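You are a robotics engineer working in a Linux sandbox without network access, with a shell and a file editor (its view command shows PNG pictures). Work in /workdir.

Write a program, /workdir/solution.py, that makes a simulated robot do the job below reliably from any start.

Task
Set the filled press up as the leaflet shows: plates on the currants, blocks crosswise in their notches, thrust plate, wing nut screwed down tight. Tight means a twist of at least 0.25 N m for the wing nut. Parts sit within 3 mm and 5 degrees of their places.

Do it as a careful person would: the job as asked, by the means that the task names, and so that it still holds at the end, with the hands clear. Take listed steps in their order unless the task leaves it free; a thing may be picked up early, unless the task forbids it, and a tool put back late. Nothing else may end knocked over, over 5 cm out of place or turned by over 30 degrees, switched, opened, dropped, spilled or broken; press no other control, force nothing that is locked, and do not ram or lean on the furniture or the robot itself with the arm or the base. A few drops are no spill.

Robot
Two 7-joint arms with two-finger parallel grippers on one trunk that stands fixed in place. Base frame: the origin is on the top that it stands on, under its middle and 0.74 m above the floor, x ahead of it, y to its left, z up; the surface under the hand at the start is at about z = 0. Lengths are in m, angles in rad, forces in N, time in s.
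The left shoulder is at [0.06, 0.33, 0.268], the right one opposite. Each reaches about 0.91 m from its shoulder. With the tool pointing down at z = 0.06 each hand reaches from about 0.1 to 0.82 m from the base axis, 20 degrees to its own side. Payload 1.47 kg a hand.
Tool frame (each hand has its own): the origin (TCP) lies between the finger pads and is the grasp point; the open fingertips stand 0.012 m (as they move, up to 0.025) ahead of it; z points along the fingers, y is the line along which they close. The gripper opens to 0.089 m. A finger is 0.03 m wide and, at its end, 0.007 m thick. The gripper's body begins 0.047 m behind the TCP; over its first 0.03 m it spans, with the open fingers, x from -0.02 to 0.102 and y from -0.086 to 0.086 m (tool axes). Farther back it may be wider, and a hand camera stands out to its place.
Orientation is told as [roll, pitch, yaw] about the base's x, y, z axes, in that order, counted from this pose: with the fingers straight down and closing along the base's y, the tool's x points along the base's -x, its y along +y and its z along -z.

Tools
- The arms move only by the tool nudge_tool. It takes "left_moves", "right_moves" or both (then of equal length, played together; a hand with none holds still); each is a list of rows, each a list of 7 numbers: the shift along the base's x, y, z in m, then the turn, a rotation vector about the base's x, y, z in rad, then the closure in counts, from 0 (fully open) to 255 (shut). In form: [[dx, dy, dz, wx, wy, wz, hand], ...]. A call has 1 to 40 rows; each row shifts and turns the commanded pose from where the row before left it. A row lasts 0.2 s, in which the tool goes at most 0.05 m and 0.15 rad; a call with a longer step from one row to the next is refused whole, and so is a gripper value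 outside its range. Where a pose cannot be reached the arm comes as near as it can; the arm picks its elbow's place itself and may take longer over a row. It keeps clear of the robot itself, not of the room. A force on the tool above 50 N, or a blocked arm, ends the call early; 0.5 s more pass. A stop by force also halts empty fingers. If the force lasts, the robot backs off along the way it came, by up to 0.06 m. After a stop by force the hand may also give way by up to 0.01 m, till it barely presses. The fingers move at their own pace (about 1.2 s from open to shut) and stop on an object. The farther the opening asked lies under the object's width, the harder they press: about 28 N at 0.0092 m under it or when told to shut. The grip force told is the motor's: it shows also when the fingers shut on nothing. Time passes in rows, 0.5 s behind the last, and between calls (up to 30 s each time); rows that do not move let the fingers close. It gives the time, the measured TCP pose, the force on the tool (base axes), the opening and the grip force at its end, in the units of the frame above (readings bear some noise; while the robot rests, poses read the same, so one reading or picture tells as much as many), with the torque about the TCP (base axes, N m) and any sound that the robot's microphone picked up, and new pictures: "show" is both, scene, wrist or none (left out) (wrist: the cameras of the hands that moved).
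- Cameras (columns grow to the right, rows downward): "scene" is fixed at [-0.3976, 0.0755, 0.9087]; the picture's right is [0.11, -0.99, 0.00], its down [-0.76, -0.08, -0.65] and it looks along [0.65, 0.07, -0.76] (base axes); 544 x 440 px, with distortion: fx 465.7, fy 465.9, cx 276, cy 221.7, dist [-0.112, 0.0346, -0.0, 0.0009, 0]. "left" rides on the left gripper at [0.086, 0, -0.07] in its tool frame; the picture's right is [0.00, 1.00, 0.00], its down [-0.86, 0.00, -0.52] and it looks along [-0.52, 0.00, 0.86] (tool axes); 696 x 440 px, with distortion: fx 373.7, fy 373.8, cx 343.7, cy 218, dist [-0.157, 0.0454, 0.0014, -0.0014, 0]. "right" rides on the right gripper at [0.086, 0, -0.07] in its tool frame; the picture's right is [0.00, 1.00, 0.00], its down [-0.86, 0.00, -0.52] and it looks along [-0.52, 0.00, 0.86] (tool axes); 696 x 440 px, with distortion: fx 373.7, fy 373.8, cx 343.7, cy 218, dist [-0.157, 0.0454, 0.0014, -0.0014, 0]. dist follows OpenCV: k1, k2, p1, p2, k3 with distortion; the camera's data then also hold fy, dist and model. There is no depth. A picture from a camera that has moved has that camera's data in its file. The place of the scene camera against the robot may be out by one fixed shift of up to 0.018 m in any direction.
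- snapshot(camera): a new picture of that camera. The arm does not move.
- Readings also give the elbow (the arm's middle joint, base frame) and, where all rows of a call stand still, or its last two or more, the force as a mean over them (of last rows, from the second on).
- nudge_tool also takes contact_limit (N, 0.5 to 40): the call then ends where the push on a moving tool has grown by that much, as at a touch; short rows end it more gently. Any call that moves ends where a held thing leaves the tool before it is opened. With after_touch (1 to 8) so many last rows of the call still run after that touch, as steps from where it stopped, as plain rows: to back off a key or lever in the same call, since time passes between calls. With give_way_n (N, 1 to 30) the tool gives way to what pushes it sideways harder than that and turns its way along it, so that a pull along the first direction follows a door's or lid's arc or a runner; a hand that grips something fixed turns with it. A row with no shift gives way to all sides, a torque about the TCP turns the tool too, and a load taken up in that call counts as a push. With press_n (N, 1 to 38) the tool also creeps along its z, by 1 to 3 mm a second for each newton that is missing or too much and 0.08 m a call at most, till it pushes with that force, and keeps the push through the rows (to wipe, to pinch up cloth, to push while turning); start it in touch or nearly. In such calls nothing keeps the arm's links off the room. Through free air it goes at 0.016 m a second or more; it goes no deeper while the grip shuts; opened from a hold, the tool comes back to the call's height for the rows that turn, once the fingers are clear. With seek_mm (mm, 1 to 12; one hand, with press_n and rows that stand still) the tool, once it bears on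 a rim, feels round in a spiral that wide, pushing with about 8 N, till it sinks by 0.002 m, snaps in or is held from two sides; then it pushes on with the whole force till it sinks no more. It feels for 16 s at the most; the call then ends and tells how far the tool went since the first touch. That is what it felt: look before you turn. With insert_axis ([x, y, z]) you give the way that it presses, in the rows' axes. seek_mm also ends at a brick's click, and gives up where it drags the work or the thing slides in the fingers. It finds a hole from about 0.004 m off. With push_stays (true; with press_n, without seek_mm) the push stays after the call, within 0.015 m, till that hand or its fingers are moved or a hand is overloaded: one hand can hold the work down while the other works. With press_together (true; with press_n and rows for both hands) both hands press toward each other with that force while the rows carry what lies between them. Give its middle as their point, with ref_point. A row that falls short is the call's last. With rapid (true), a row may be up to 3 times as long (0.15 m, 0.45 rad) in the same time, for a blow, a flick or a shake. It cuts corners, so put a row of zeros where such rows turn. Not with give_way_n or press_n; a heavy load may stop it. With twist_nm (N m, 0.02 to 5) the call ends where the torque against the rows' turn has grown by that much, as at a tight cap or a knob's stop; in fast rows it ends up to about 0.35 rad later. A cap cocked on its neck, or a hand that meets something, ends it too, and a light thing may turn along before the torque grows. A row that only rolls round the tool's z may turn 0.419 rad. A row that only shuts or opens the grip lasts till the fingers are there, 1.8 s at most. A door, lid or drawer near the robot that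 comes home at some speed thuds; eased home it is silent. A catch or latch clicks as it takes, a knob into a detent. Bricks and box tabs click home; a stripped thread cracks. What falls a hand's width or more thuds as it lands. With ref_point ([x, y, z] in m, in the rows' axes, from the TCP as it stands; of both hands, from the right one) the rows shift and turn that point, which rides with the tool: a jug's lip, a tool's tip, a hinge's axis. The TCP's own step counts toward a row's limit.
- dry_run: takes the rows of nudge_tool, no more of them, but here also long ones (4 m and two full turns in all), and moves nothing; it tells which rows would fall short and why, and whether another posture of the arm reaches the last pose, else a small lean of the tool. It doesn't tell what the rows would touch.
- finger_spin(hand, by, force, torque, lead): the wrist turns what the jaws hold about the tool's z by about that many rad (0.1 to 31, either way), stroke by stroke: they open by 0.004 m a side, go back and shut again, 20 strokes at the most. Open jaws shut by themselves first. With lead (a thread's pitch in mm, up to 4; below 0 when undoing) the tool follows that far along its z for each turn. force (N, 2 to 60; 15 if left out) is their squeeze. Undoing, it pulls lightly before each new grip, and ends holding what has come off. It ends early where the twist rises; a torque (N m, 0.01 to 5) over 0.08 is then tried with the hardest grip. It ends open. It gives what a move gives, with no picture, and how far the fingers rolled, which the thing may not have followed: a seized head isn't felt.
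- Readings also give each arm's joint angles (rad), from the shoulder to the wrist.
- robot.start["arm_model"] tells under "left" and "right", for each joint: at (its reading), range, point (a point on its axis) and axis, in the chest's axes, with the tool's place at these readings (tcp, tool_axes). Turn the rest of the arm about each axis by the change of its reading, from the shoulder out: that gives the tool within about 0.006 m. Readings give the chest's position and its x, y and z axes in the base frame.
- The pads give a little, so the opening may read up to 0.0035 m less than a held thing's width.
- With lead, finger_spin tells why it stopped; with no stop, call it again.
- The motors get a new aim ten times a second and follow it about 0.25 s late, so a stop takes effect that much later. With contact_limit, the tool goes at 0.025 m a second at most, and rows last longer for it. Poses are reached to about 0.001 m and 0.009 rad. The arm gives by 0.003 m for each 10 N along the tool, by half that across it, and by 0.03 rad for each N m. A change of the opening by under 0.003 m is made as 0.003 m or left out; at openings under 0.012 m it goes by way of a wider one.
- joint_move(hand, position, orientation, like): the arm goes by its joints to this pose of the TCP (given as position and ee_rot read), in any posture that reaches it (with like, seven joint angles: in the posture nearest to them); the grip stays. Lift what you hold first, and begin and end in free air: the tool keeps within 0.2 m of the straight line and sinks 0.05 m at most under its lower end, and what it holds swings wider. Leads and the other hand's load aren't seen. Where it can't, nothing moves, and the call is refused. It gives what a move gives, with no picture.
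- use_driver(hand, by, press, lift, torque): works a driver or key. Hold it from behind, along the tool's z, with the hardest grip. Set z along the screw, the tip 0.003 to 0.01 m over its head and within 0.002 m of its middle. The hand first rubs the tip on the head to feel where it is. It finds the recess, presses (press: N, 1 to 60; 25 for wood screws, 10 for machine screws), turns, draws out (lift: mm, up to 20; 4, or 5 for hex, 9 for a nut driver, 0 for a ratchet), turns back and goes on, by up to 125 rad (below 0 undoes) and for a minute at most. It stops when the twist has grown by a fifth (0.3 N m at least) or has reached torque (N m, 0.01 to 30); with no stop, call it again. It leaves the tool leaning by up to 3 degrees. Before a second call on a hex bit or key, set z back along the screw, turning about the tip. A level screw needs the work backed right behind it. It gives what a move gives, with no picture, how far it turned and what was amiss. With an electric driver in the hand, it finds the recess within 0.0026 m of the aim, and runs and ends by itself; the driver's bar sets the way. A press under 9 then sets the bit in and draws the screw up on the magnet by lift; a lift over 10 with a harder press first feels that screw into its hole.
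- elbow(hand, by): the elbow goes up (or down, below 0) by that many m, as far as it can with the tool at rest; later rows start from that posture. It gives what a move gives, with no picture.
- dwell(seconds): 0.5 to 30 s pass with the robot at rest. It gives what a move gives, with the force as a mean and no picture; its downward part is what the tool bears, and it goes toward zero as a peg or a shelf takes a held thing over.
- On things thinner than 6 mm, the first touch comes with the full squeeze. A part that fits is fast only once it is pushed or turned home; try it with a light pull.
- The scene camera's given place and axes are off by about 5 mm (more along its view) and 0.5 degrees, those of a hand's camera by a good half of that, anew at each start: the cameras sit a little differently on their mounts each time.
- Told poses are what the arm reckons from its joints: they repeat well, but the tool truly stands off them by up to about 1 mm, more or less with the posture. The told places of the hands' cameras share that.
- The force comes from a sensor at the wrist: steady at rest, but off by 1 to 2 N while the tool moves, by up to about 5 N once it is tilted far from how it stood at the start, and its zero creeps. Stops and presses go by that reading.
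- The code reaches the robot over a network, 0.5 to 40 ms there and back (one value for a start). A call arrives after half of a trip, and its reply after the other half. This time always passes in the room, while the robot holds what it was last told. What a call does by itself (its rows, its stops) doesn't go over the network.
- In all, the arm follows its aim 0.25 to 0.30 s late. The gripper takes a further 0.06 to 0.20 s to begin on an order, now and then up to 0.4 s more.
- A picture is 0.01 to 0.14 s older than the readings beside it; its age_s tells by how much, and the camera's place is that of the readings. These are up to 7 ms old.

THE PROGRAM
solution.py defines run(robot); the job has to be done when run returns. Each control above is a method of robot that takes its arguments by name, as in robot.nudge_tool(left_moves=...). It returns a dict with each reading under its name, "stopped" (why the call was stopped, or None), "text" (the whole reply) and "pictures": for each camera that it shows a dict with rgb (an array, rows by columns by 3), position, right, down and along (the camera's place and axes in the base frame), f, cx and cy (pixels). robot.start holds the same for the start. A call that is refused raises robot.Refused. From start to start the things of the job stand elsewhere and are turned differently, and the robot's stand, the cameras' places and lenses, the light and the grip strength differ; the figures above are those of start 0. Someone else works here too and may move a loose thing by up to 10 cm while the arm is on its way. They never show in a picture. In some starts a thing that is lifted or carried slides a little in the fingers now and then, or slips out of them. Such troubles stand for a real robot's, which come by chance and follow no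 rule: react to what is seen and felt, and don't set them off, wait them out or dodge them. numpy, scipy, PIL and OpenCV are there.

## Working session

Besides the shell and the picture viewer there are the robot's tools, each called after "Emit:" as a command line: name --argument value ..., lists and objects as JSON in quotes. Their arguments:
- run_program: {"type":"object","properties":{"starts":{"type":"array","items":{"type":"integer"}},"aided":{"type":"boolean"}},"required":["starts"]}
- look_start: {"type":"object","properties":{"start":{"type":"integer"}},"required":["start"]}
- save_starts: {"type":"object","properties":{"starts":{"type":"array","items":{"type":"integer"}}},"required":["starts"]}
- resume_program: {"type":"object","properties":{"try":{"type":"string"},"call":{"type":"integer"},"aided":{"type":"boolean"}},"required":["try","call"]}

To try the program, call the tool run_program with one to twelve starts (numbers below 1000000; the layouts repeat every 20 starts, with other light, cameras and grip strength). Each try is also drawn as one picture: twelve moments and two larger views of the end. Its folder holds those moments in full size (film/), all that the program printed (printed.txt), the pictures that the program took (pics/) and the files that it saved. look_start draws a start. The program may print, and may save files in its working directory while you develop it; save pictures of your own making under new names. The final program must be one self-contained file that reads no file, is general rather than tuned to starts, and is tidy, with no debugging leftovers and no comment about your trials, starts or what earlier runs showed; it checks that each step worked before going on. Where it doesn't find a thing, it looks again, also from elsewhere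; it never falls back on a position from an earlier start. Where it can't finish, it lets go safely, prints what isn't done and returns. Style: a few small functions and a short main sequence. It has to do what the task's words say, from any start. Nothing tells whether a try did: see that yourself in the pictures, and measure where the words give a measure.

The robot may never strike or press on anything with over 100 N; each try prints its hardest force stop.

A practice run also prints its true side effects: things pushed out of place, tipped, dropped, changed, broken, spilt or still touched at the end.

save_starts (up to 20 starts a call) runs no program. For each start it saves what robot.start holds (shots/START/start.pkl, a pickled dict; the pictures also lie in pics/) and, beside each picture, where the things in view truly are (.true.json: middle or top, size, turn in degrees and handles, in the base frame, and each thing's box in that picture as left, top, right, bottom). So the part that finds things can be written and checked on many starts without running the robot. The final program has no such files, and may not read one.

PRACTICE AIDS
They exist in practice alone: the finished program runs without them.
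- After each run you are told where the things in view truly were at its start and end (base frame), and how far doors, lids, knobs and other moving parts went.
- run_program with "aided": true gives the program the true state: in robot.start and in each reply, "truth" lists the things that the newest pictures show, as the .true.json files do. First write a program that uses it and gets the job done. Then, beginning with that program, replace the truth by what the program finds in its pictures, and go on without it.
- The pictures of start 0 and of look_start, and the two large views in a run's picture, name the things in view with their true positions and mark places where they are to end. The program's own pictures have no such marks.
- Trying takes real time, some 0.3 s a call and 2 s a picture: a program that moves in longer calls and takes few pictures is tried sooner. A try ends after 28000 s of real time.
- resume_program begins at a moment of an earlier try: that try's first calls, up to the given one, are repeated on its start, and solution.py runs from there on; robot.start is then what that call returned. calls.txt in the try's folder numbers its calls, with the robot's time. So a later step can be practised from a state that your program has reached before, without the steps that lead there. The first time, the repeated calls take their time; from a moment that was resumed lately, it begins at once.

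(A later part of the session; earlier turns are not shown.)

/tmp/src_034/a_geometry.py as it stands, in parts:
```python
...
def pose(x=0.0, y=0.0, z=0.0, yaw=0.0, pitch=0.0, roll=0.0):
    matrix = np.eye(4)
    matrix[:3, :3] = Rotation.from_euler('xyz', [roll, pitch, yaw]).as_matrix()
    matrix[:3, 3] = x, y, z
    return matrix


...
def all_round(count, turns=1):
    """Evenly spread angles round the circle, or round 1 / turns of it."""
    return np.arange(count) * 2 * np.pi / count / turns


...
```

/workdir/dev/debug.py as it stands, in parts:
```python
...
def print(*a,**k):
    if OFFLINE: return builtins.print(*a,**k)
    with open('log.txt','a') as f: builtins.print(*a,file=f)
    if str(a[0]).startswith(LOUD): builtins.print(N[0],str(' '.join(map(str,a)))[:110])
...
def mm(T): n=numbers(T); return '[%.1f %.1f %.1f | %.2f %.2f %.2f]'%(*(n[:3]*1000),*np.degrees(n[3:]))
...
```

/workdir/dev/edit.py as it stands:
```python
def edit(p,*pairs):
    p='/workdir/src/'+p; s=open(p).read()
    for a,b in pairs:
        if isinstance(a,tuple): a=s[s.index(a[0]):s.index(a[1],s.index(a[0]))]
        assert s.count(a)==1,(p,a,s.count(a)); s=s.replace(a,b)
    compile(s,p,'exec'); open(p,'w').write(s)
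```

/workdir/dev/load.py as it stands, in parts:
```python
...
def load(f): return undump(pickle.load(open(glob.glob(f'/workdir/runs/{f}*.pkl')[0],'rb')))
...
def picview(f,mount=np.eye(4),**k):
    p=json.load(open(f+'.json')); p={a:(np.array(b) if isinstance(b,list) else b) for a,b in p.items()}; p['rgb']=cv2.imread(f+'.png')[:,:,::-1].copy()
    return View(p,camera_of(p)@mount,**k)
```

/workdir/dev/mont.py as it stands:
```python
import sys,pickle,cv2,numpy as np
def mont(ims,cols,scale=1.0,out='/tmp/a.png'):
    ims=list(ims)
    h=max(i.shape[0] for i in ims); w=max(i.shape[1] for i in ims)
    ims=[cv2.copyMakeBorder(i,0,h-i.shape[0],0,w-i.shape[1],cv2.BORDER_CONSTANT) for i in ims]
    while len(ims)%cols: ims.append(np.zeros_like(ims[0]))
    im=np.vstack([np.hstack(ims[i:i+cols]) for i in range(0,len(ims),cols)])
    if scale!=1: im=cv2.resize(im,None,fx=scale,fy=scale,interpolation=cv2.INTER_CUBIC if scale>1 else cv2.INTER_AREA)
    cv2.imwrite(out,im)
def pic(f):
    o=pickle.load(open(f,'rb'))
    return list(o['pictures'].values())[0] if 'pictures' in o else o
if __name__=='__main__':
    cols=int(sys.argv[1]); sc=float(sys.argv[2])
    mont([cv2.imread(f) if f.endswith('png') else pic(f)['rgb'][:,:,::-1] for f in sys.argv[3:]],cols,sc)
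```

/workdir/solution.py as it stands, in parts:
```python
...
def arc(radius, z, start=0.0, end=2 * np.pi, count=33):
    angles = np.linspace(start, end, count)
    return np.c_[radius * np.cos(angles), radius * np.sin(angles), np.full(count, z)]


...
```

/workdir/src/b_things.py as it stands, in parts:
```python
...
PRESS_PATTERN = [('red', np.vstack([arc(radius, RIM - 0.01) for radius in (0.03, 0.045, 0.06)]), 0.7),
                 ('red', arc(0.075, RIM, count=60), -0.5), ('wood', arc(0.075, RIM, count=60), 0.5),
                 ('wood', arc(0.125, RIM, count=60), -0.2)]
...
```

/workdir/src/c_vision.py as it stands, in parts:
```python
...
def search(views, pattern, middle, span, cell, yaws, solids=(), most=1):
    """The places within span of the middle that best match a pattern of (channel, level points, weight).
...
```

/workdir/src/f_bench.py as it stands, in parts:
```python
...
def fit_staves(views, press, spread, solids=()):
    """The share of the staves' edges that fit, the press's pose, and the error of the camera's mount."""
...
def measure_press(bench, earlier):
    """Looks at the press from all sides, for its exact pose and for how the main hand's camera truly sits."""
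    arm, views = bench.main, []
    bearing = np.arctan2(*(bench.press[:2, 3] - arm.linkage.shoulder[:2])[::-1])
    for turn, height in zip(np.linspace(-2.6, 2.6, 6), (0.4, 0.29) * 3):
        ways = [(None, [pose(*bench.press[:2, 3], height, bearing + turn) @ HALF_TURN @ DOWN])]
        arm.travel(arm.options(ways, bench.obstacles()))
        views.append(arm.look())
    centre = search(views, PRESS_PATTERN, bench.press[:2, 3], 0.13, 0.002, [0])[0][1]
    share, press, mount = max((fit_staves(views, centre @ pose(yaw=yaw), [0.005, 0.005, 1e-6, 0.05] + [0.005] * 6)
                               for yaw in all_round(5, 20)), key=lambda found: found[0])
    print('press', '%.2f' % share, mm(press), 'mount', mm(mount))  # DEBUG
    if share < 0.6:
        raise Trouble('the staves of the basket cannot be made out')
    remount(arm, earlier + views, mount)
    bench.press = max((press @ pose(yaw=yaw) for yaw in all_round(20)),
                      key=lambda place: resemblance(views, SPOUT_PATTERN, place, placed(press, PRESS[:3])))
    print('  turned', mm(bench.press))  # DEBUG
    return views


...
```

Emit:
run_program --starts '[400,401,402,403,404,405,407,416]'

```text
start 400: the program ran to its end; ended at 800 s after 391 calls; force stops 0; side effects: none; picture: runs/039_start400/film.png
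truly, at the start (base frame, m): pressing plate middle [0.45, 0.445, 0.016], turned 33.0 degrees; pressing plate middle [0.526, 0.314, 0.016], turned 146.0 degrees; press block middle [0.31, 0.354, 0.012], turned -78.0 degrees; press block middle [0.47, -0.043, 0.012], turned 178.0 degrees; press block middle [0.053, -0.18, 0.012], turned 91.0 degrees; press block middle [0.134, 0.041, 0.012], turned 41.0 degrees; press block middle [0.141, 0.192, 0.012], turned 133.0 degrees; press block middle [0.214, 0.003, 0.012], turned 173.0 degrees; thrust plate middle [0.493, 0.618, 0.009], turned 99.0 degrees; wing nut middle [0.741, 0.46, 0.018], turned 83.0 degrees; juice dish middle [0.346, 0.078, 0.013], turned -135.0 degrees
truly, at the end (base frame, m): pressing plate middle [0.371, 0.195, 0.14], turned -135.0 degrees; pressing plate middle [0.322, 0.244, 0.14], turned 45.0 degrees; press block middle [0.37, 0.241, 0.186], turned 135.0 degrees; press block middle [0.324, 0.196, 0.158], turned 135.0 degrees; press block middle [0.325, 0.241, 0.172], turned -135.0 degrees; press block middle [0.37, 0.196, 0.172], turned 45.0 degrees; press block middle [0.324, 0.196, 0.186], turned 135.0 degrees; press block middle [0.369, 0.242, 0.158], turned -45.0 degrees; thrust plate middle [0.346, 0.219, 0.207], turned 54.0 degrees; wing nut middle [0.347, 0.219, 0.234], turned 11.0 degrees
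The press is set up and the wing nut is tight.

start 401: the program ran to its end; ended at 758 s after 362 calls; force stops 0; side effects: none; picture: runs/039_start401/film.png
truly, at the start (base frame, m): pressing plate middle [0.476, 0.49, 0.016], turned 127.0 degrees; pressing plate middle [0.551, 0.327, 0.016], turned -164.0 degrees; press block middle [0.47, -0.12, 0.012], turned -5.0 degrees; press block middle [0.214, 0.116, 0.012], turned -60.0 degrees; press block middle [0.33, 0.051, 0.012], turned 120.0 degrees; press block middle [0.28, 0.273, 0.012], turned 99.0 degrees; press block middle [0.322, -0.1, 0.012], turned -152.0 degrees; press block middle [0.139, -0.115, 0.012], turned 114.0 degrees; thrust plate middle [0.622, 0.567, 0.009], turned -6.0 degrees; wing nut middle [0.762, 0.486, 0.018], turned -72.0 degrees; juice dish middle [0.417, 0.078, 0.013], turned -135.0 degrees
truly, at the end (base frame, m): pressing plate middle [0.442, 0.196, 0.14], turned -135.0 degrees; pressing plate middle [0.393, 0.244, 0.14], turned 45.0 degrees; press block middle [0.44, 0.197, 0.172], turned 45.0 degrees; press block middle [0.395, 0.196, 0.186], turned -45.0 degrees; press block middle [0.394, 0.197, 0.158], turned 135.0 degrees; press block middle [0.44, 0.242, 0.186], turned 136.0 degrees; press block middle [0.44, 0.242, 0.158], turned -45.0 degrees; press block middle [0.395, 0.242, 0.172], turned -135.0 degrees; thrust plate middle [0.418, 0.219, 0.207], turned -47.0 degrees; wing nut middle [0.417, 0.219, 0.234], turned 13.0 degrees
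Trying again: the wing nut needs another grip.
The press is set up and the wing nut is tight.

start 402: the program ran to its end; ended at 684 s after 337 calls; force stops 0; side effects: none; picture: runs/039_start402/film.png
truly, at the start (base frame, m): pressing plate middle [0.431, 0.384, 0.016], turned 135.0 degrees; pressing plate middle [0.542, 0.452, 0.016], turned -14.0 degrees; press block middle [0.22, 0.17, 0.012], turned 129.0 degrees; press block middle [0.275, 0.353, 0.012], turned 64.0 degrees; press block middle [0.185, 0.062, 0.012], turned -55.0 degrees; press block middle [0.096, -0.129, 0.012], turned -5.0 degrees; press block middle [0.394, -0.088, 0.012], turned -57.0 degrees; press block middle [0.289, -0.14, 0.012], turned 119.0 degrees; thrust plate middle [0.737, 0.495, 0.009], turned -19.0 degrees; wing nut middle [0.629, 0.553, 0.018], turned -93.0 degrees; juice dish middle [0.417, 0.078, 0.013], turned -135.0 degrees
truly, at the end (base frame, m): pressing plate middle [0.394, 0.244, 0.14], turned 45.0 degrees; pressing plate middle [0.442, 0.195, 0.14], turned -135.0 degrees; press block middle [0.394, 0.197, 0.186], turned -45.0 degrees; press block middle [0.44, 0.242, 0.186], turned 135.0 degrees; press block middle [0.395, 0.242, 0.172], turned 45.0 degrees; press block middle [0.44, 0.196, 0.172], turned 44.0 degrees; press block middle [0.44, 0.242, 0.158], turned -45.0 degrees; press block middle [0.395, 0.197, 0.158], turned 135.0 degrees; thrust plate middle [0.418, 0.22, 0.207], turned -63.0 degrees; wing nut middle [0.417, 0.219, 0.234], turned 11.0 degrees
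The press is set up and the wing nut is tight.

start 403: the program ran to its end; ended at 958 s after 435 calls; force stops 0; side effects: none; picture: runs/039_start403/film.png
truly, at the start (base frame, m): pressing plate middle [0.389, 0.378, 0.016], turned -142.0 degrees; pressing plate middle [0.561, 0.338, 0.016], turned -135.0 degrees; press block middle [0.27, 0.272, 0.012], turned -118.0 degrees; press block middle [0.567, 0.231, 0.012], turned 37.0 degrees; press block middle [0.489, -0.086, 0.012], turned 74.0 degrees; press block middle [0.321, 0.01, 0.012], turned -128.0 degrees; press block middle [0.172, 0.121, 0.012], turned 20.0 degrees; press block middle [0.355, -0.139, 0.012], turned -129.0 degrees; thrust plate middle [0.666, 0.488, 0.009], turned -94.0 degrees; wing nut middle [0.479, 0.479, 0.018], turned 74.0 degrees; juice dish middle [0.417, 0.078, 0.013], turned -135.0 degrees
truly, at the end (base frame, m): pressing plate middle [0.392, 0.243, 0.14], turned 45.0 degrees; pressing plate middle [0.441, 0.194, 0.14], turned -136.0 degrees; press block middle [0.439, 0.242, 0.186], turned 136.0 degrees; press block middle [0.394, 0.241, 0.172], turned 46.0 degrees; press block middle [0.394, 0.196, 0.158], turned 135.0 degrees; press block middle [0.439, 0.241, 0.158], turned 135.0 degrees; press block middle [0.395, 0.195, 0.186], turned 136.0 degrees; press block middle [0.44, 0.196, 0.172], turned -134.0 degrees; thrust plate middle [0.417, 0.219, 0.207], turned -135.0 degrees; wing nut middle [0.417, 0.219, 0.234], turned -172.0 degrees
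Trying again: the press block slipped out of the fingers.
Trying again: the wing nut slipped out of the fingers.
The press is set up and the wing nut is tight.

start 404: the program ran to its end; ended at 1238 s after 555 calls; force stops 0; side effects: none; picture: runs/039_start404/film.png
truly, at the start (base frame, m): pressing plate middle [0.658, -0.007, 0.016], turned -19.0 degrees; pressing plate middle [0.643, -0.126, 0.016], turned 174.0 degrees; press block middle [0.226, 0.146, 0.012], turned -105.0 degrees; press block middle [0.431, 0.18, 0.012], turned 110.0 degrees; press block middle [0.251, -0.003, 0.012], turned -130.0 degrees; press block middle [0.222, -0.281, 0.012], turned -37.0 degrees; press block middle [0.13, 0.031, 0.012], turned -168.0 degrees; press block middle [0.098, -0.197, 0.012], turned 124.0 degrees; thrust plate middle [0.801, 0.079, 0.009], turned -169.0 degrees; wing nut middle [0.841, -0.153, 0.018], turned -3.0 degrees; juice dish middle [0.35, -0.14, 0.013], turned 180.0 degrees
truly, at the end (base frame, m): pressing plate middle [0.45, -0.074, 0.14], turned 180.0 degrees; pressing plate middle [0.45, -0.005, 0.14], turned 0.0 degrees; press block middle [0.482, -0.039, 0.186], turned 91.0 degrees; press block middle [0.418, -0.04, 0.158], turned 90.0 degrees; press block middle [0.482, -0.04, 0.158], turned -90.0 degrees; press block middle [0.45, -0.072, 0.172], turned 1.0 degrees; press block middle [0.449, -0.008, 0.172], turned 1.0 degrees; press block middle [0.417, -0.04, 0.186], turned 91.0 degrees; thrust plate middle [0.45, -0.039, 0.207], turned 107.0 degrees; wing nut middle [0.45, -0.04, 0.234], turned -180.0 degrees
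Trying again: the press block slipped out of the fingers.
Trying again: the press block slipped out of the fingers.
Trying again: the press block slipped out of the fingers.
Trying again: the press block needs another grip.
Trying again: the thrust plate slipped out of the fingers.
Trying again: the thrust plate slipped out of the fingers.
The press is set up and the wing nut is tight.

start 405: the program ran to its end; ended at 1049 s after 485 calls; force stops 0; side effects: none; picture: runs/039_start405/film.png
truly, at the start (base frame, m): pressing plate middle [0.386, 0.389, 0.016], turned -25.0 degrees; pressing plate middle [0.664, 0.33, 0.016], turned -128.0 degrees; press block middle [0.359, -0.137, 0.012], turned 68.0 degrees; press block middle [0.31, 0.037, 0.012], turned 176.0 degrees; press block middle [0.537, 0.077, 0.012], turned -120.0 degrees; press block middle [0.215, 0.315, 0.012], turned 69.0 degrees; press block middle [0.114, -0.175, 0.012], turned 58.0 degrees; press block middle [0.134, 0.14, 0.012], turned 31.0 degrees; thrust plate middle [0.44, 0.519, 0.009], turned -140.0 degrees; wing nut middle [0.649, 0.584, 0.018], turned -147.0 degrees; juice dish middle [0.417, 0.078, 0.013], turned -135.0 degrees
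truly, at the end (base frame, m): pressing plate middle [0.393, 0.244, 0.14], turned 45.0 degrees; pressing plate middle [0.441, 0.195, 0.14], turned -135.0 degrees; press block middle [0.44, 0.196, 0.172], turned 45.0 degrees; press block middle [0.394, 0.196, 0.158], turned 136.0 degrees; press block middle [0.44, 0.242, 0.158], turned -45.0 degrees; press block middle [0.394, 0.196, 0.186], turned 135.0 degrees; press block middle [0.44, 0.241, 0.186], turned -45.0 degrees; press block middle [0.394, 0.241, 0.172], turned -135.0 degrees; thrust plate middle [0.417, 0.22, 0.207], turned 176.0 degrees; wing nut middle [0.417, 0.219, 0.234], turned -149.0 degrees
Trying again: the press block slipped out of the fingers.
Trying again: the wing nut slipped out of the fingers.
Trying again: the wing nut slipped out of the fingers.
The press is set up and the wing nut is tight.

start 407: the program ran to its end; ended at 1773 s after 922 calls; force stops 0; side effects: none; picture: runs/039_start407/film.png
truly, at the start (base frame, m): pressing plate middle [0.569, 0.146, 0.016], turned 21.0 degrees; pressing plate middle [0.666, -0.063, 0.016], turned -45.0 degrees; press block middle [0.295, 0.227, 0.012], turned -102.0 degrees; press block middle [0.234, -0.122, 0.012], turned 79.0 degrees; press block middle [0.25, -0.02, 0.012], turned -179.0 degrees; press block middle [0.196, -0.32, 0.012], turned -113.0 degrees; press block middle [0.321, 0.086, 0.012], turned 169.0 degrees; press block middle [0.081, -0.106, 0.012], turned -70.0 degrees; thrust plate middle [0.868, 0.075, 0.009], turned -142.0 degrees; wing nut middle [0.894, -0.099, 0.018], turned -178.0 degrees; juice dish middle [0.35, -0.14, 0.013], turned 180.0 degrees
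truly, at the end (base frame, m): pressing plate middle [0.451, -0.005, 0.14], turned 0.0 degrees; pressing plate middle [0.45, -0.074, 0.14], turned 180.0 degrees; press block middle [0.45, -0.072, 0.172], turned 178.0 degrees; press block middle [0.418, -0.039, 0.158], turned 89.0 degrees; press block middle [0.483, -0.04, 0.158], turned 89.0 degrees; press block middle [0.483, -0.04, 0.186], turned 89.0 degrees; press block middle [0.451, -0.008, 0.172], turned 178.0 degrees; press block middle [0.419, -0.038, 0.186], turned -92.0 degrees; thrust plate middle [0.45, -0.04, 0.207], turned 96.0 degrees; wing nut middle [0.45, -0.04, 0.234], turned 154.0 degrees
Trying again: the staves of the basket cannot be made out.
Trying again: the staves of the basket cannot be made out.
Trying again: the staves of the basket cannot be made out.
Trying again: the staves of the basket cannot be made out.
Trying again: the staves of the basket cannot be made out.
Trying again: the staves of the basket cannot be made out.
Trying again: the staves of the basket cannot be made out.
Trying again: the staves of the basket cannot be made out.
Trying again: the staves of the basket cannot be made out.
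Trying again: the staves of the basket cannot be made out.
Trying again: the staves of the basket cannot be made out.
Trying again: the staves of the basket cannot be made out.
Trying again: the staves of the basket cannot be made out.
Trying again: the staves of the basket cannot be made out.
Trying again: the staves of the basket cannot be made out.
Trying again: the staves of the basket cannot be made out.
Trying again: the staves of the basket cannot be made out.
Trying again: the staves of the basket cannot be made out.
Trying again: the staves of the basket cannot be made out.
Trying again: the staves of the basket cannot be made out.
Trying again: the staves of the basket cannot be made out.
Trying again: the staves of the basket cannot be made out.
Trying again: the pressing plate was not between the fingers.
The press is set up and the wing nut is tight.

start 416: the program ran to its end; ended at 923 s after 442 calls; force stops 0; side effects: none; picture: runs/039_start416/film.png
truly, at the start (base frame, m): pressing plate middle [0.268, 0.448, 0.016], turned 130.0 degrees; pressing plate middle [0.541, 0.371, 0.016], turned -110.0 degrees; press block middle [0.249, 0.123, 0.012], turned 80.0 degrees; press block middle [0.331, -0.048, 0.012], turned -3.0 degrees; press block middle [0.184, 0.349, 0.012], turned -97.0 degrees; press block middle [0.107, 0.19, 0.012], turned -18.0 degrees; press block middle [0.189, -0.075, 0.012], turned 77.0 degrees; press block middle [0.089, -0.167, 0.012], turned 100.0 degrees; thrust plate middle [0.567, 0.577, 0.009], turned -154.0 degrees; wing nut middle [0.674, 0.436, 0.018], turned -148.0 degrees; juice dish middle [0.346, 0.078, 0.013], turned -135.0 degrees
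truly, at the end (base frame, m): pressing plate middle [0.322, 0.244, 0.14], turned 45.0 degrees; pressing plate middle [0.371, 0.194, 0.14], turned -135.0 degrees; press block middle [0.369, 0.196, 0.172], turned -137.0 degrees; press block middle [0.324, 0.197, 0.158], turned -46.0 degrees; press block middle [0.37, 0.242, 0.186], turned 133.0 degrees; press block middle [0.323, 0.198, 0.186], turned -47.0 degrees; press block middle [0.369, 0.242, 0.158], turned 133.0 degrees; press block middle [0.325, 0.243, 0.172], turned -137.0 degrees; thrust plate middle [0.346, 0.22, 0.207], turned 158.0 degrees; wing nut middle [0.347, 0.219, 0.234], turned -178.0 degrees
Trying again: the press block slipped out of the fingers.
The press is set up and the wing nut is tight.
```

```bash
cd /workdir; head -40 runs/039_start407/calls.txt | cut -c1-200; ls runs/039_start407/pics | head -50; ls runs/039_start407/pics | wc -l; cat dev/load.py
```

```text
1 0.1 s snapshot
2 0.9 s nudge_tool
3 1.7 s nudge_tool
4 4.0 s joint_move
5 4.8 s nudge_tool
6 7.1 s joint_move
7 7.9 s nudge_tool
8 10.2 s joint_move
9 11.0 s nudge_tool
10 13.2 s joint_move
11 14.0 s nudge_tool
12 23.0 s joint_move
13 24.6 s joint_move
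14 28.6 s joint_move
15 29.4 s nudge_tool
16 31.5 s joint_move
17 32.3 s nudge_tool
18 34.3 s joint_move
19 35.1 s nudge_tool
20 37.5 s joint_move
21 38.3 s nudge_tool
22 40.4 s joint_move
23 41.2 s nudge_tool
24 43.3 s joint_move
25 44.1 s nudge_tool
26 45.9 s snapshot
27 46.7 s nudge_tool
28 47.5 s nudge_tool
29 49.8 s joint_move
30 50.6 s nudge_tool
31 52.8 s joint_move
32 53.6 s nudge_tool
33 55.9 s joint_move
34 56.7 s nudge_tool
35 58.9 s joint_move
36 59.7 s nudge_tool
37 70.1 s joint_move
38 70.9 s nudge_tool
39 73.1 s joint_move
40 73.9 s nudge_tool
000_left.json
000_left.png
000_right.json
000_right.png
000_scene.json
000_scene.png
001_scene.json
001_scene.png
002_left.json
002_left.png
003_right.json
003_right.png
005_left.json
005_left.png
008_right.json
008_right.png
010_left.json
010_left.png
013_right.json
013_right.png
019_left.json
019_left.png
021_left.json
021_left.png
024_left.json
024_left.png
026_left.json
026_left.png
029_left.json
029_left.png
031_left.json
031_left.png
032_scene.json
032_scene.png
033_left.json
033_left.png
034_right.json
034_right.png
036_left.json
036_left.png
039_right.json
039_right.png
041_left.json
041_left.png
044_right.json
044_right.png
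047_left.json
047_left.png
049_left.json
049_left.png
742
import warnings; warnings.simplefilter("ignore")
import glob,sys,pickle,json,time
sys.path.insert(0,'/workdir/dev')
for _f in sorted(glob.glob('/workdir/src/*.py')): exec(compile(open(_f).read(),_f,'exec'))
from mont import mont,pic
np.set_printoptions(precision=4,suppress=True,linewidth=200)
def start(i): return pickle.load(open(f'/workdir/shots/{i}/start.pkl','rb'))
def truth(i):
    T={}
    for c in ('scene','left','right'):
        for t in json.load(open(f'/workdir/shots/{i}/pics/000_{c}.true.json'))['things']: T[(t['name'],tuple(np.round(t['centre'],2)))]=t
    return list(T.values())
def startviews(s):
    B={}
    for h in ('left','right'):
        c,r=Linkage(s,h).balls(np.array([s[h+'_joint angles']]),hand_balls(0.089)); B[h]=np.c_[c[0],r]
    V=[View(s['pictures']['scene'],camera_of(s['pictures']['scene']),balls=np.vstack(list(B.values())))]
    for h,o in (('left','right'),('right','left')):
        V.append(View(s['pictures'][h],camera_of(s['pictures'][h]),blind=placed(pose(*s[h+'_position'],*s[h+'_ee_rot'][::-1])@DOWN,finger_solids(0.089)),balls=np.vstack([B[h][:12],B[o]])))
    return V
def shade(V):
    im=V.picture['rgb'][:,:,::-1].copy(); h,w=im.shape[:2]; p=V.picture
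    uv=np.stack(np.meshgrid(np.arange(w),np.arange(h)),-1).reshape(-1,1,2).astype(float)
    n=cv2.undistortPoints(uv,np.array([[p['f'],0,p['cx']],[0,p['fy'],p['cy']],[0,0,1]]),p['dist']).reshape(-1,2)
    m=~V.shows(carry(V.camera,np.c_[n,np.ones(len(n))]*0.3)).reshape(h,w)
    im[m,1]=np.minimum(255,im[m,1].astype(int)+50); return im
exec(open('/workdir/dev/debug.py').read())
def load(f): return undump(pickle.load(open(glob.glob(f'/workdir/runs/{f}*.pkl')[0],'rb')))
def over(view,items,crop=None,k=1.0,solids=()):
    im=view.picture['rgb'][:,:,::-1]; x0,y0,x1,y1=crop or (0,0,696,440); im=cv2.resize(im[y0:y1,x0:x1],None,fx=k,fy=k,interpolation=cv2.INTER_CUBIC)
    for (kind,place),c in zip(items,[(0,255,0),(255,0,0),(0,255,255),(255,255,0)]*5):
        P=carry(place,kind.edges[:,0]); P=P[view.shows(P,list(solids)+placed(place,kind.solids))]
        for q in view.project(P): cv2.circle(im,tuple(((q-[x0,y0]+0.5)*k-0.5).round().astype(int)),1,c,-1)
    return im
def picview(f,mount=np.eye(4),**k):
    p=json.load(open(f+'.json')); p={a:(np.array(b) if isinstance(b,list) else b) for a,b in p.items()}; p['rgb']=cv2.imread(f+'.png')[:,:,::-1].copy()
    return View(p,camera_of(p)@mount,**k)
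```

```bash
cd /workdir; cat > /tmp/s1.py <<'EOF'
exec(open('/workdir/dev/load.py').read())
R='/workdir/runs/039_start407/pics/'
names=['019_left','021_left','024_left','026_left','029_left','031_left']
ims=[cv2.resize(cv2.imread(R+n+'.png'),None,fx=0.66,fy=0.66) for n in names]
cv2.imwrite('/tmp/m407.png',np.vstack([np.hstack(ims[:3]),np.hstack(ims[3:])]))
import os
def sets(run):
    fs=sorted(glob.glob(f'/workdir/runs/{run}/pics/*_scene.json'))[1:]
    for f in fs:
        n=int(os.path.basename(f).split('_')[0])
        L=sorted(g for g in glob.glob(f'/workdir/runs/{run}/pics/*_left.json') if int(os.path.basename(g).split('_')[0])>n)
        L.sort(key=lambda g:int(os.path.basename(g).split('_')[0]))
        yield [g[:-5] for g in L[3:9]]
for k,S in enumerate(sets('039_start407')):
    if k not in (0,1,2,22): continue
    V=[picview(f) for f in S]
    print(k,[os.path.basename(f) for f in S],[np.round(v.camera[:3,3],2).tolist() for v in V[:2]])
    sc,centre=search(V, PRESS_PATTERN, (0.45,-0.04), 0.13, 0.002, [0])[0]
    print('  centre',sc,mm(centre))
    for yaw in all_round(5,20):
        sh,p,m=fit_staves(V, centre @ pose(yaw=yaw), [0.005, 0.005, 1e-6, 0.05] + [0.005] * 6); print('   %.2f'%sh,mm(p),mm(m))
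EOF
OMP_NUM_THREADS=1 timeout 200 python3 /tmp/s1.py; grep -h "^press" runs/03[34]*/log.txt | cut -c1-120
```

```text
0 ['019_left', '021_left', '024_left', '026_left', '029_left', '031_left'] [[0.36, -0.02, 0.47], [0.38, -0.1, 0.36]]
  centre 0.6481654 [448.0 -38.0 0.0 | 0.00 0.00 0.00]
   0.87 [450.0 -40.3 -0.0 | -0.00 0.00 0.00] [-0.5 5.2 1.5 | 0.11 0.20 -0.23]
   0.94 [450.0 -40.4 -0.0 | 0.03 0.00 0.00] [-0.4 5.4 1.6 | 0.06 0.20 -0.20]
   0.28 [447.3 -37.2 -0.0 | 4.47 0.00 0.00] [-8.1 1.7 -0.2 | 0.91 1.51 -0.26]
   0.30 [447.3 -37.1 -0.0 | 13.08 0.00 0.00] [-8.9 1.5 -0.6 | 1.02 1.60 -0.30]
   0.94 [450.0 -40.4 -0.0 | 17.96 0.00 0.00] [-0.3 5.4 1.7 | 0.13 0.16 -0.20]
1 ['047_left', '049_left', '052_left', '054_left', '057_left', '059_left'] [[0.36, -0.02, 0.47], [0.39, -0.1, 0.36]]
  centre 0.6429851 [450.0 -36.0 0.0 | 0.00 0.00 0.00]
   0.38 [450.0 -35.6 0.0 | 0.48 0.00 0.00] [8.3 -0.1 -1.0 | -0.89 -1.43 -0.60]
   0.38 [449.6 -35.6 0.0 | 0.57 0.00 0.00] [8.1 -1.0 -1.1 | -0.92 -1.42 -0.78]
   0.30 [449.6 -35.6 0.0 | 6.59 0.00 0.00] [7.3 -0.5 -1.0 | -0.81 -1.27 -0.69]
   0.31 [449.5 -35.7 0.0 | 13.08 0.00 0.00] [7.6 -0.6 -1.2 | -0.81 -1.34 -0.72]
   0.33 [449.6 -35.7 0.0 | 15.26 0.00 0.00] [8.2 -1.0 -0.9 | -0.89 -1.43 -0.75]
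2 ['075_left', '077_left', '080_left', '082_left', '084_left', '087_left'] [[0.36, -0.02, 0.47], [0.39, -0.1, 0.36]]
  centre 0.6334987 [448.0 -36.0 0.0 | 0.00 0.00 0.00]
   0.33 [448.1 -36.0 -0.0 | -0.01 0.00 0.00] [-0.8 0.6 -0.6 | 0.09 0.13 -0.41]
   0.28 [447.9 -36.2 -0.0 | 3.19 0.00 0.00] [-0.7 0.2 -0.6 | 0.06 0.09 -0.48]
   0.27 [448.2 -36.2 -0.0 | 6.18 0.00 0.00] [-0.1 0.4 -0.8 | -0.00 0.01 -0.46]
   0.28 [448.3 -36.1 -0.0 | 11.90 0.00 0.00] [-0.1 0.4 -0.5 | 0.04 0.04 -0.44]
   0.28 [448.2 -36.1 -0.0 | 15.04 0.00 0.00] [-0.6 -0.0 -0.5 | 0.09 0.12 -0.52]
22 ['560_left', '562_left', '564_left', '566_left', '568_left', '570_left'] [[0.36, -0.02, 0.47], [0.39, -0.1, 0.36]]
  centre 0.6335585 [448.0 -38.0 0.0 | 0.00 0.00 0.00]
   0.93 [450.1 -40.2 -0.0 | -0.03 0.00 0.00] [-0.4 5.3 1.5 | 0.11 0.16 -0.21]
   0.93 [450.1 -40.2 -0.0 | 0.02 0.00 0.00] [-0.4 5.3 1.5 | 0.08 0.18 -0.22]
   0.27 [447.4 -37.3 -0.0 | 4.02 0.00 0.00] [-8.0 1.3 -0.5 | 0.86 1.44 -0.35]
   0.26 [447.3 -36.7 -0.0 | 11.93 0.00 0.00] [-8.1 1.4 -0.9 | 0.96 1.50 -0.32]
   0.94 [450.1 -40.3 -0.0 | 17.95 0.00 0.00] [-0.3 5.3 1.5 | 0.14 0.15 -0.22]
press 0.92 [346.8 218.9 0.0 | 8.89 0.00 0.00] mount [0.8 0.5 -1.1 | 0.01 0.05 0.33]
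press 0.94 [417.0 218.6 0.0 | 8.81 0.00 0.00] mount [-1.9 -1.0 -1.4 | 0.13 0.32 -0.20]
press 0.92 [416.7 219.1 0.0 | 8.81 0.00 0.00] mount [-0.2 2.6 8.1 | -0.19 -0.33 -0.00]
press 0.90 [451.2 -38.8 0.0 | -0.04 0.00 0.00] mount [-2.1 1.1 -0.2 | 0.12 0.25 0.03]
press 0.96 [417.1 219.3 -0.0 | 8.92 0.00 0.00] mount [0.6 3.0 -1.0 | -0.10 -0.12 -0.02]
press 0.95 [450.3 -39.8 -0.0 | 0.15 0.00 0.00] mount [1.6 1.2 -1.4 | -0.15 -0.22 0.22]
press 0.93 [417.2 219.8 0.0 | 9.07 0.00 0.00] mount [1.8 1.6 0.4 | -0.04 -0.00 -0.30]
press 0.92 [417.4 219.6 -0.0 | 9.03 0.00 0.00] mount [-4.5 0.1 -3.7 | 0.09 0.12 -0.26]
press 0.93 [381.7 183.7 0.0 | 8.67 0.00 0.00] mount [-0.7 1.3 -2.2 | 0.08 0.14 -0.16]
```

View /tmp/m407.png

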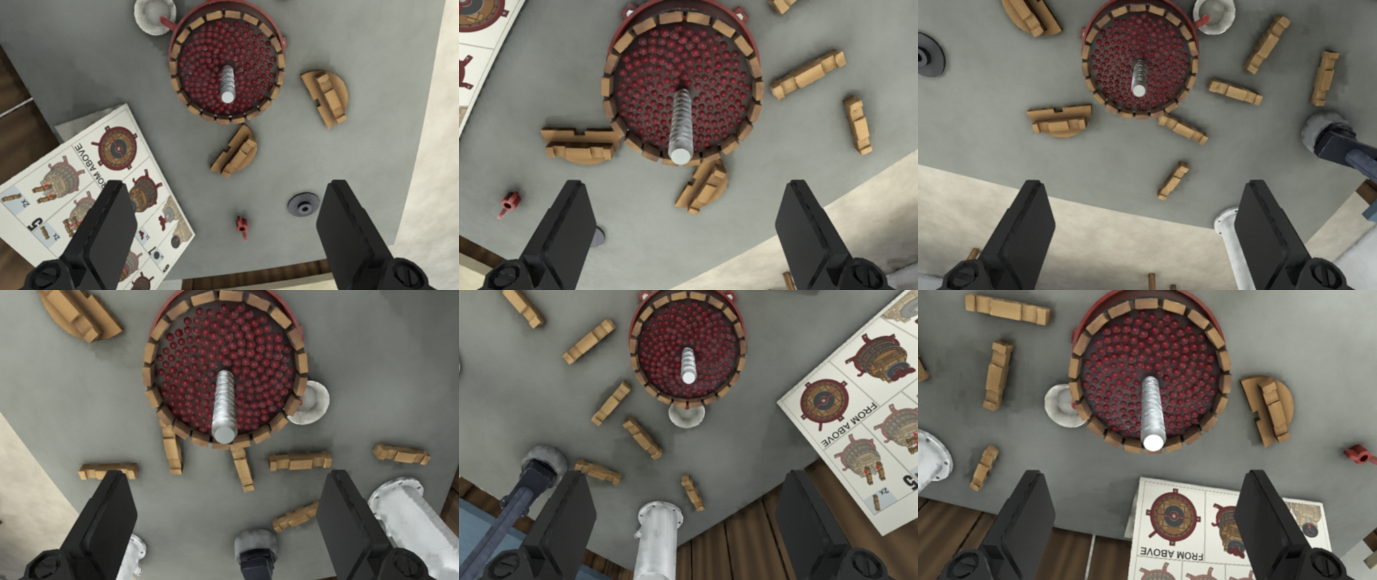

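```bash
cd /workdir; cat > /tmp/p.py <<'EOF'
import sys; sys.path.insert(0,'/workdir/dev'); from edit import edit
edit('f_bench.py',('''    share, press, mount = max((fit_staves(views, centre @ pose(yaw=yaw), [0.005, 0.005, 1e-6, 0.05] + [0.005] * 6)
                               for yaw in all_round(5, 20)), key=lambda found: found[0])
''','''    starts = [centre @ pose(*shift, yaw) for shift in [np.zeros(3), *arc(0.004, 0, count=7)[1:]]
              for yaw in all_round(5, 20)]
    share, press, mount = max((fit_staves(views, start, [0.005, 0.005, 1e-6, 0.05] + [0.005] * 6) for start in starts),
                              key=lambda found: found[0])
'''))
EOF
python3 /tmp/p.py; cat > /tmp/s2.py <<'EOF'
exec(open('/workdir/dev/load.py').read())
import os
num=lambda g:int(os.path.basename(g).split('_')[0])
def sets(run):
    for f in sorted(glob.glob(f'/workdir/runs/{run}/pics/*_scene.json'),key=num)[1:]:
        L=sorted((g for g in glob.glob(f'/workdir/runs/{run}/pics/*_left.json') if num(g)>num(f)),key=num)
        yield [g[:-5] for g in L[3:9]]
for k,S in enumerate(sets('039_start407')):
    if k%2!=int(sys.argv[1]): continue
    t=time.time(); views=[picview(f,blind=[]) for f in S]
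    centre=search(views, PRESS_PATTERN, (0.45,-0.04), 0.13, 0.002, [0])[0][1]
    starts = [centre @ pose(*shift, yaw) for shift in [np.zeros(3), *arc(0.004, 0, count=7)[1:]] for yaw in all_round(5, 20)]
    F=[fit_staves(views, s, [0.005, 0.005, 1e-6, 0.05] + [0.005] * 6) for s in starts]
    sh,p,m=max(F,key=lambda f:f[0])
    print(k,'old %.2f new %.2f'%(max(f[0] for f in F[:5]),sh),'good starts',sum(f[0]>0.8 for f in F),mm(p),mm(m),'%.0fs'%(time.time()-t),flush=True)
EOF
export OMP_NUM_THREADS=1; (timeout 100 python3 /tmp/s2.py 0 > /tmp/y0.txt 2>&1 & timeout 100 python3 /tmp/s2.py 1 > /tmp/y1.txt 2>&1; wait); cat /tmp/y0.txt /tmp/y1.txt | sort -n; python3 dev/build.py --final; awk 'length>120' solution.py; diff /tmp/final_039.py solution.py
```

```text
0 old 0.94 new 0.95 good starts 9 [450.0 -40.3 -0.0 | 0.04 0.00 0.00] [-0.4 5.4 1.6 | 0.06 0.19 -0.20] 6s
1 old 0.38 new 0.94 good starts 6 [450.0 -40.3 -0.0 | 17.94 0.00 0.00] [-0.4 5.2 1.6 | 0.15 0.18 -0.21] 6s
2 old 0.33 new 0.94 good starts 3 [450.1 -40.4 -0.0 | 0.04 0.00 0.00] [-0.0 5.8 1.7 | 0.03 0.14 -0.14] 6s
3 old 0.37 new 0.93 good starts 6 [450.1 -40.3 -0.0 | 17.95 0.00 0.00] [-0.4 5.7 1.7 | 0.15 0.21 -0.16] 5s
4 old 0.32 new 0.93 good starts 3 [450.0 -40.3 0.0 | -0.01 0.00 0.00] [-0.3 5.7 1.7 | 0.09 0.18 -0.14] 6s
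5 old 0.39 new 0.93 good starts 6 [450.1 -40.3 -0.0 | 17.92 0.00 0.00] [-0.5 6.1 1.6 | 0.18 0.19 -0.07] 6s
6 old 0.38 new 0.94 good starts 6 [450.0 -40.3 -0.0 | -0.02 0.00 0.00] [-0.6 5.3 1.5 | 0.13 0.24 -0.20] 7s
7 old 0.37 new 0.93 good starts 6 [449.9 -40.4 0.0 | 17.98 0.00 0.00] [-0.3 5.4 1.7 | 0.11 0.17 -0.21] 7s
8 old 0.94 new 0.95 good starts 8 [450.0 -40.3 -0.0 | 17.94 0.00 0.00] [-0.3 5.7 1.7 | 0.15 0.17 -0.13] 5s
9 old 0.37 new 0.93 good starts 3 [450.0 -40.3 0.0 | 17.96 0.00 0.00] [0.2 5.6 1.7 | 0.10 0.07 -0.15] 6s
10 old 0.93 new 0.93 good starts 8 [450.1 -40.4 -0.0 | 0.01 0.00 0.00] [-0.0 5.9 1.7 | 0.07 0.13 -0.10] 5s
11 old 0.93 new 0.93 good starts 8 [450.0 -40.4 0.0 | 0.05 0.00 0.00] [-0.6 5.9 1.7 | 0.10 0.25 -0.11] 6s
12 old 0.39 new 0.92 good starts 3 [450.0 -40.3 -0.0 | 0.04 0.00 0.00] [0.1 5.9 1.7 | 0.02 0.13 -0.09] 5s
13 old 0.94 new 0.94 good starts 9 [450.0 -40.3 -0.0 | -0.01 0.00 0.00] [-0.4 5.6 1.7 | 0.11 0.20 -0.14] 6s
14 old 0.37 new 0.94 good starts 6 [450.1 -40.3 -0.0 | 17.96 0.00 0.00] [-0.3 5.6 1.6 | 0.13 0.15 -0.18] 7s
15 old 0.93 new 0.94 good starts 8 [450.1 -40.3 -0.0 | -0.01 0.00 0.00] [-0.1 5.7 1.7 | 0.09 0.13 -0.14] 6s
16 old 0.93 new 0.93 good starts 8 [450.1 -40.3 0.0 | 17.96 0.00 0.00] [-0.0 5.6 1.7 | 0.11 0.12 -0.17] 5s
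17 old 0.94 new 0.94 good starts 9 [450.1 -40.3 -0.0 | -0.02 0.00 0.00] [-0.5 5.4 1.6 | 0.12 0.20 -0.18] 6s
18 old 0.38 new 0.93 good starts 3 [450.0 -40.3 -0.0 | 17.97 0.00 0.00] [0.2 5.1 1.7 | 0.08 0.10 -0.26] 5s
19 old 0.37 new 0.93 good starts 3 [450.0 -40.2 -0.0 | -0.02 0.00 0.00] [-0.3 5.8 1.8 | 0.11 0.18 -0.11] 5s
20 old 0.36 new 0.92 good starts 6 [450.1 -40.4 -0.0 | 17.95 0.00 0.00] [-0.0 5.4 1.7 | 0.11 0.11 -0.20] 5s
21 old 0.37 new 0.92 good starts 3 [450.0 -40.3 -0.0 | -0.00 0.00 0.00] [-0.6 5.4 1.6 | 0.13 0.21 -0.19] 6s
22 old 0.94 new 0.94 good starts 9 [450.1 -40.2 -0.0 | 17.95 0.00 0.00] [-0.3 5.3 1.5 | 0.14 0.14 -0.22] 5s
1617 lines
1086,1087c1086,1089
<     share, press, mount = max((fit_staves(views, centre @ pose(yaw=yaw), [0.005, 0.005, 1e-6, 0.05] + [0.005] * 6)
<                                for yaw in all_round(5, 20)), key=lambda found: found[0])
---
>     starts = [centre @ pose(*shift, yaw) for shift in [np.zeros(3), *arc(0.004, 0, count=7)[1:]]
>               for yaw in all_round(5, 20)]
>     share, press, mount = max((fit_staves(views, start, [0.005, 0.005, 1e-6, 0.05] + [0.005] * 6) for start in starts),
>                               key=lambda found: found[0])
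```

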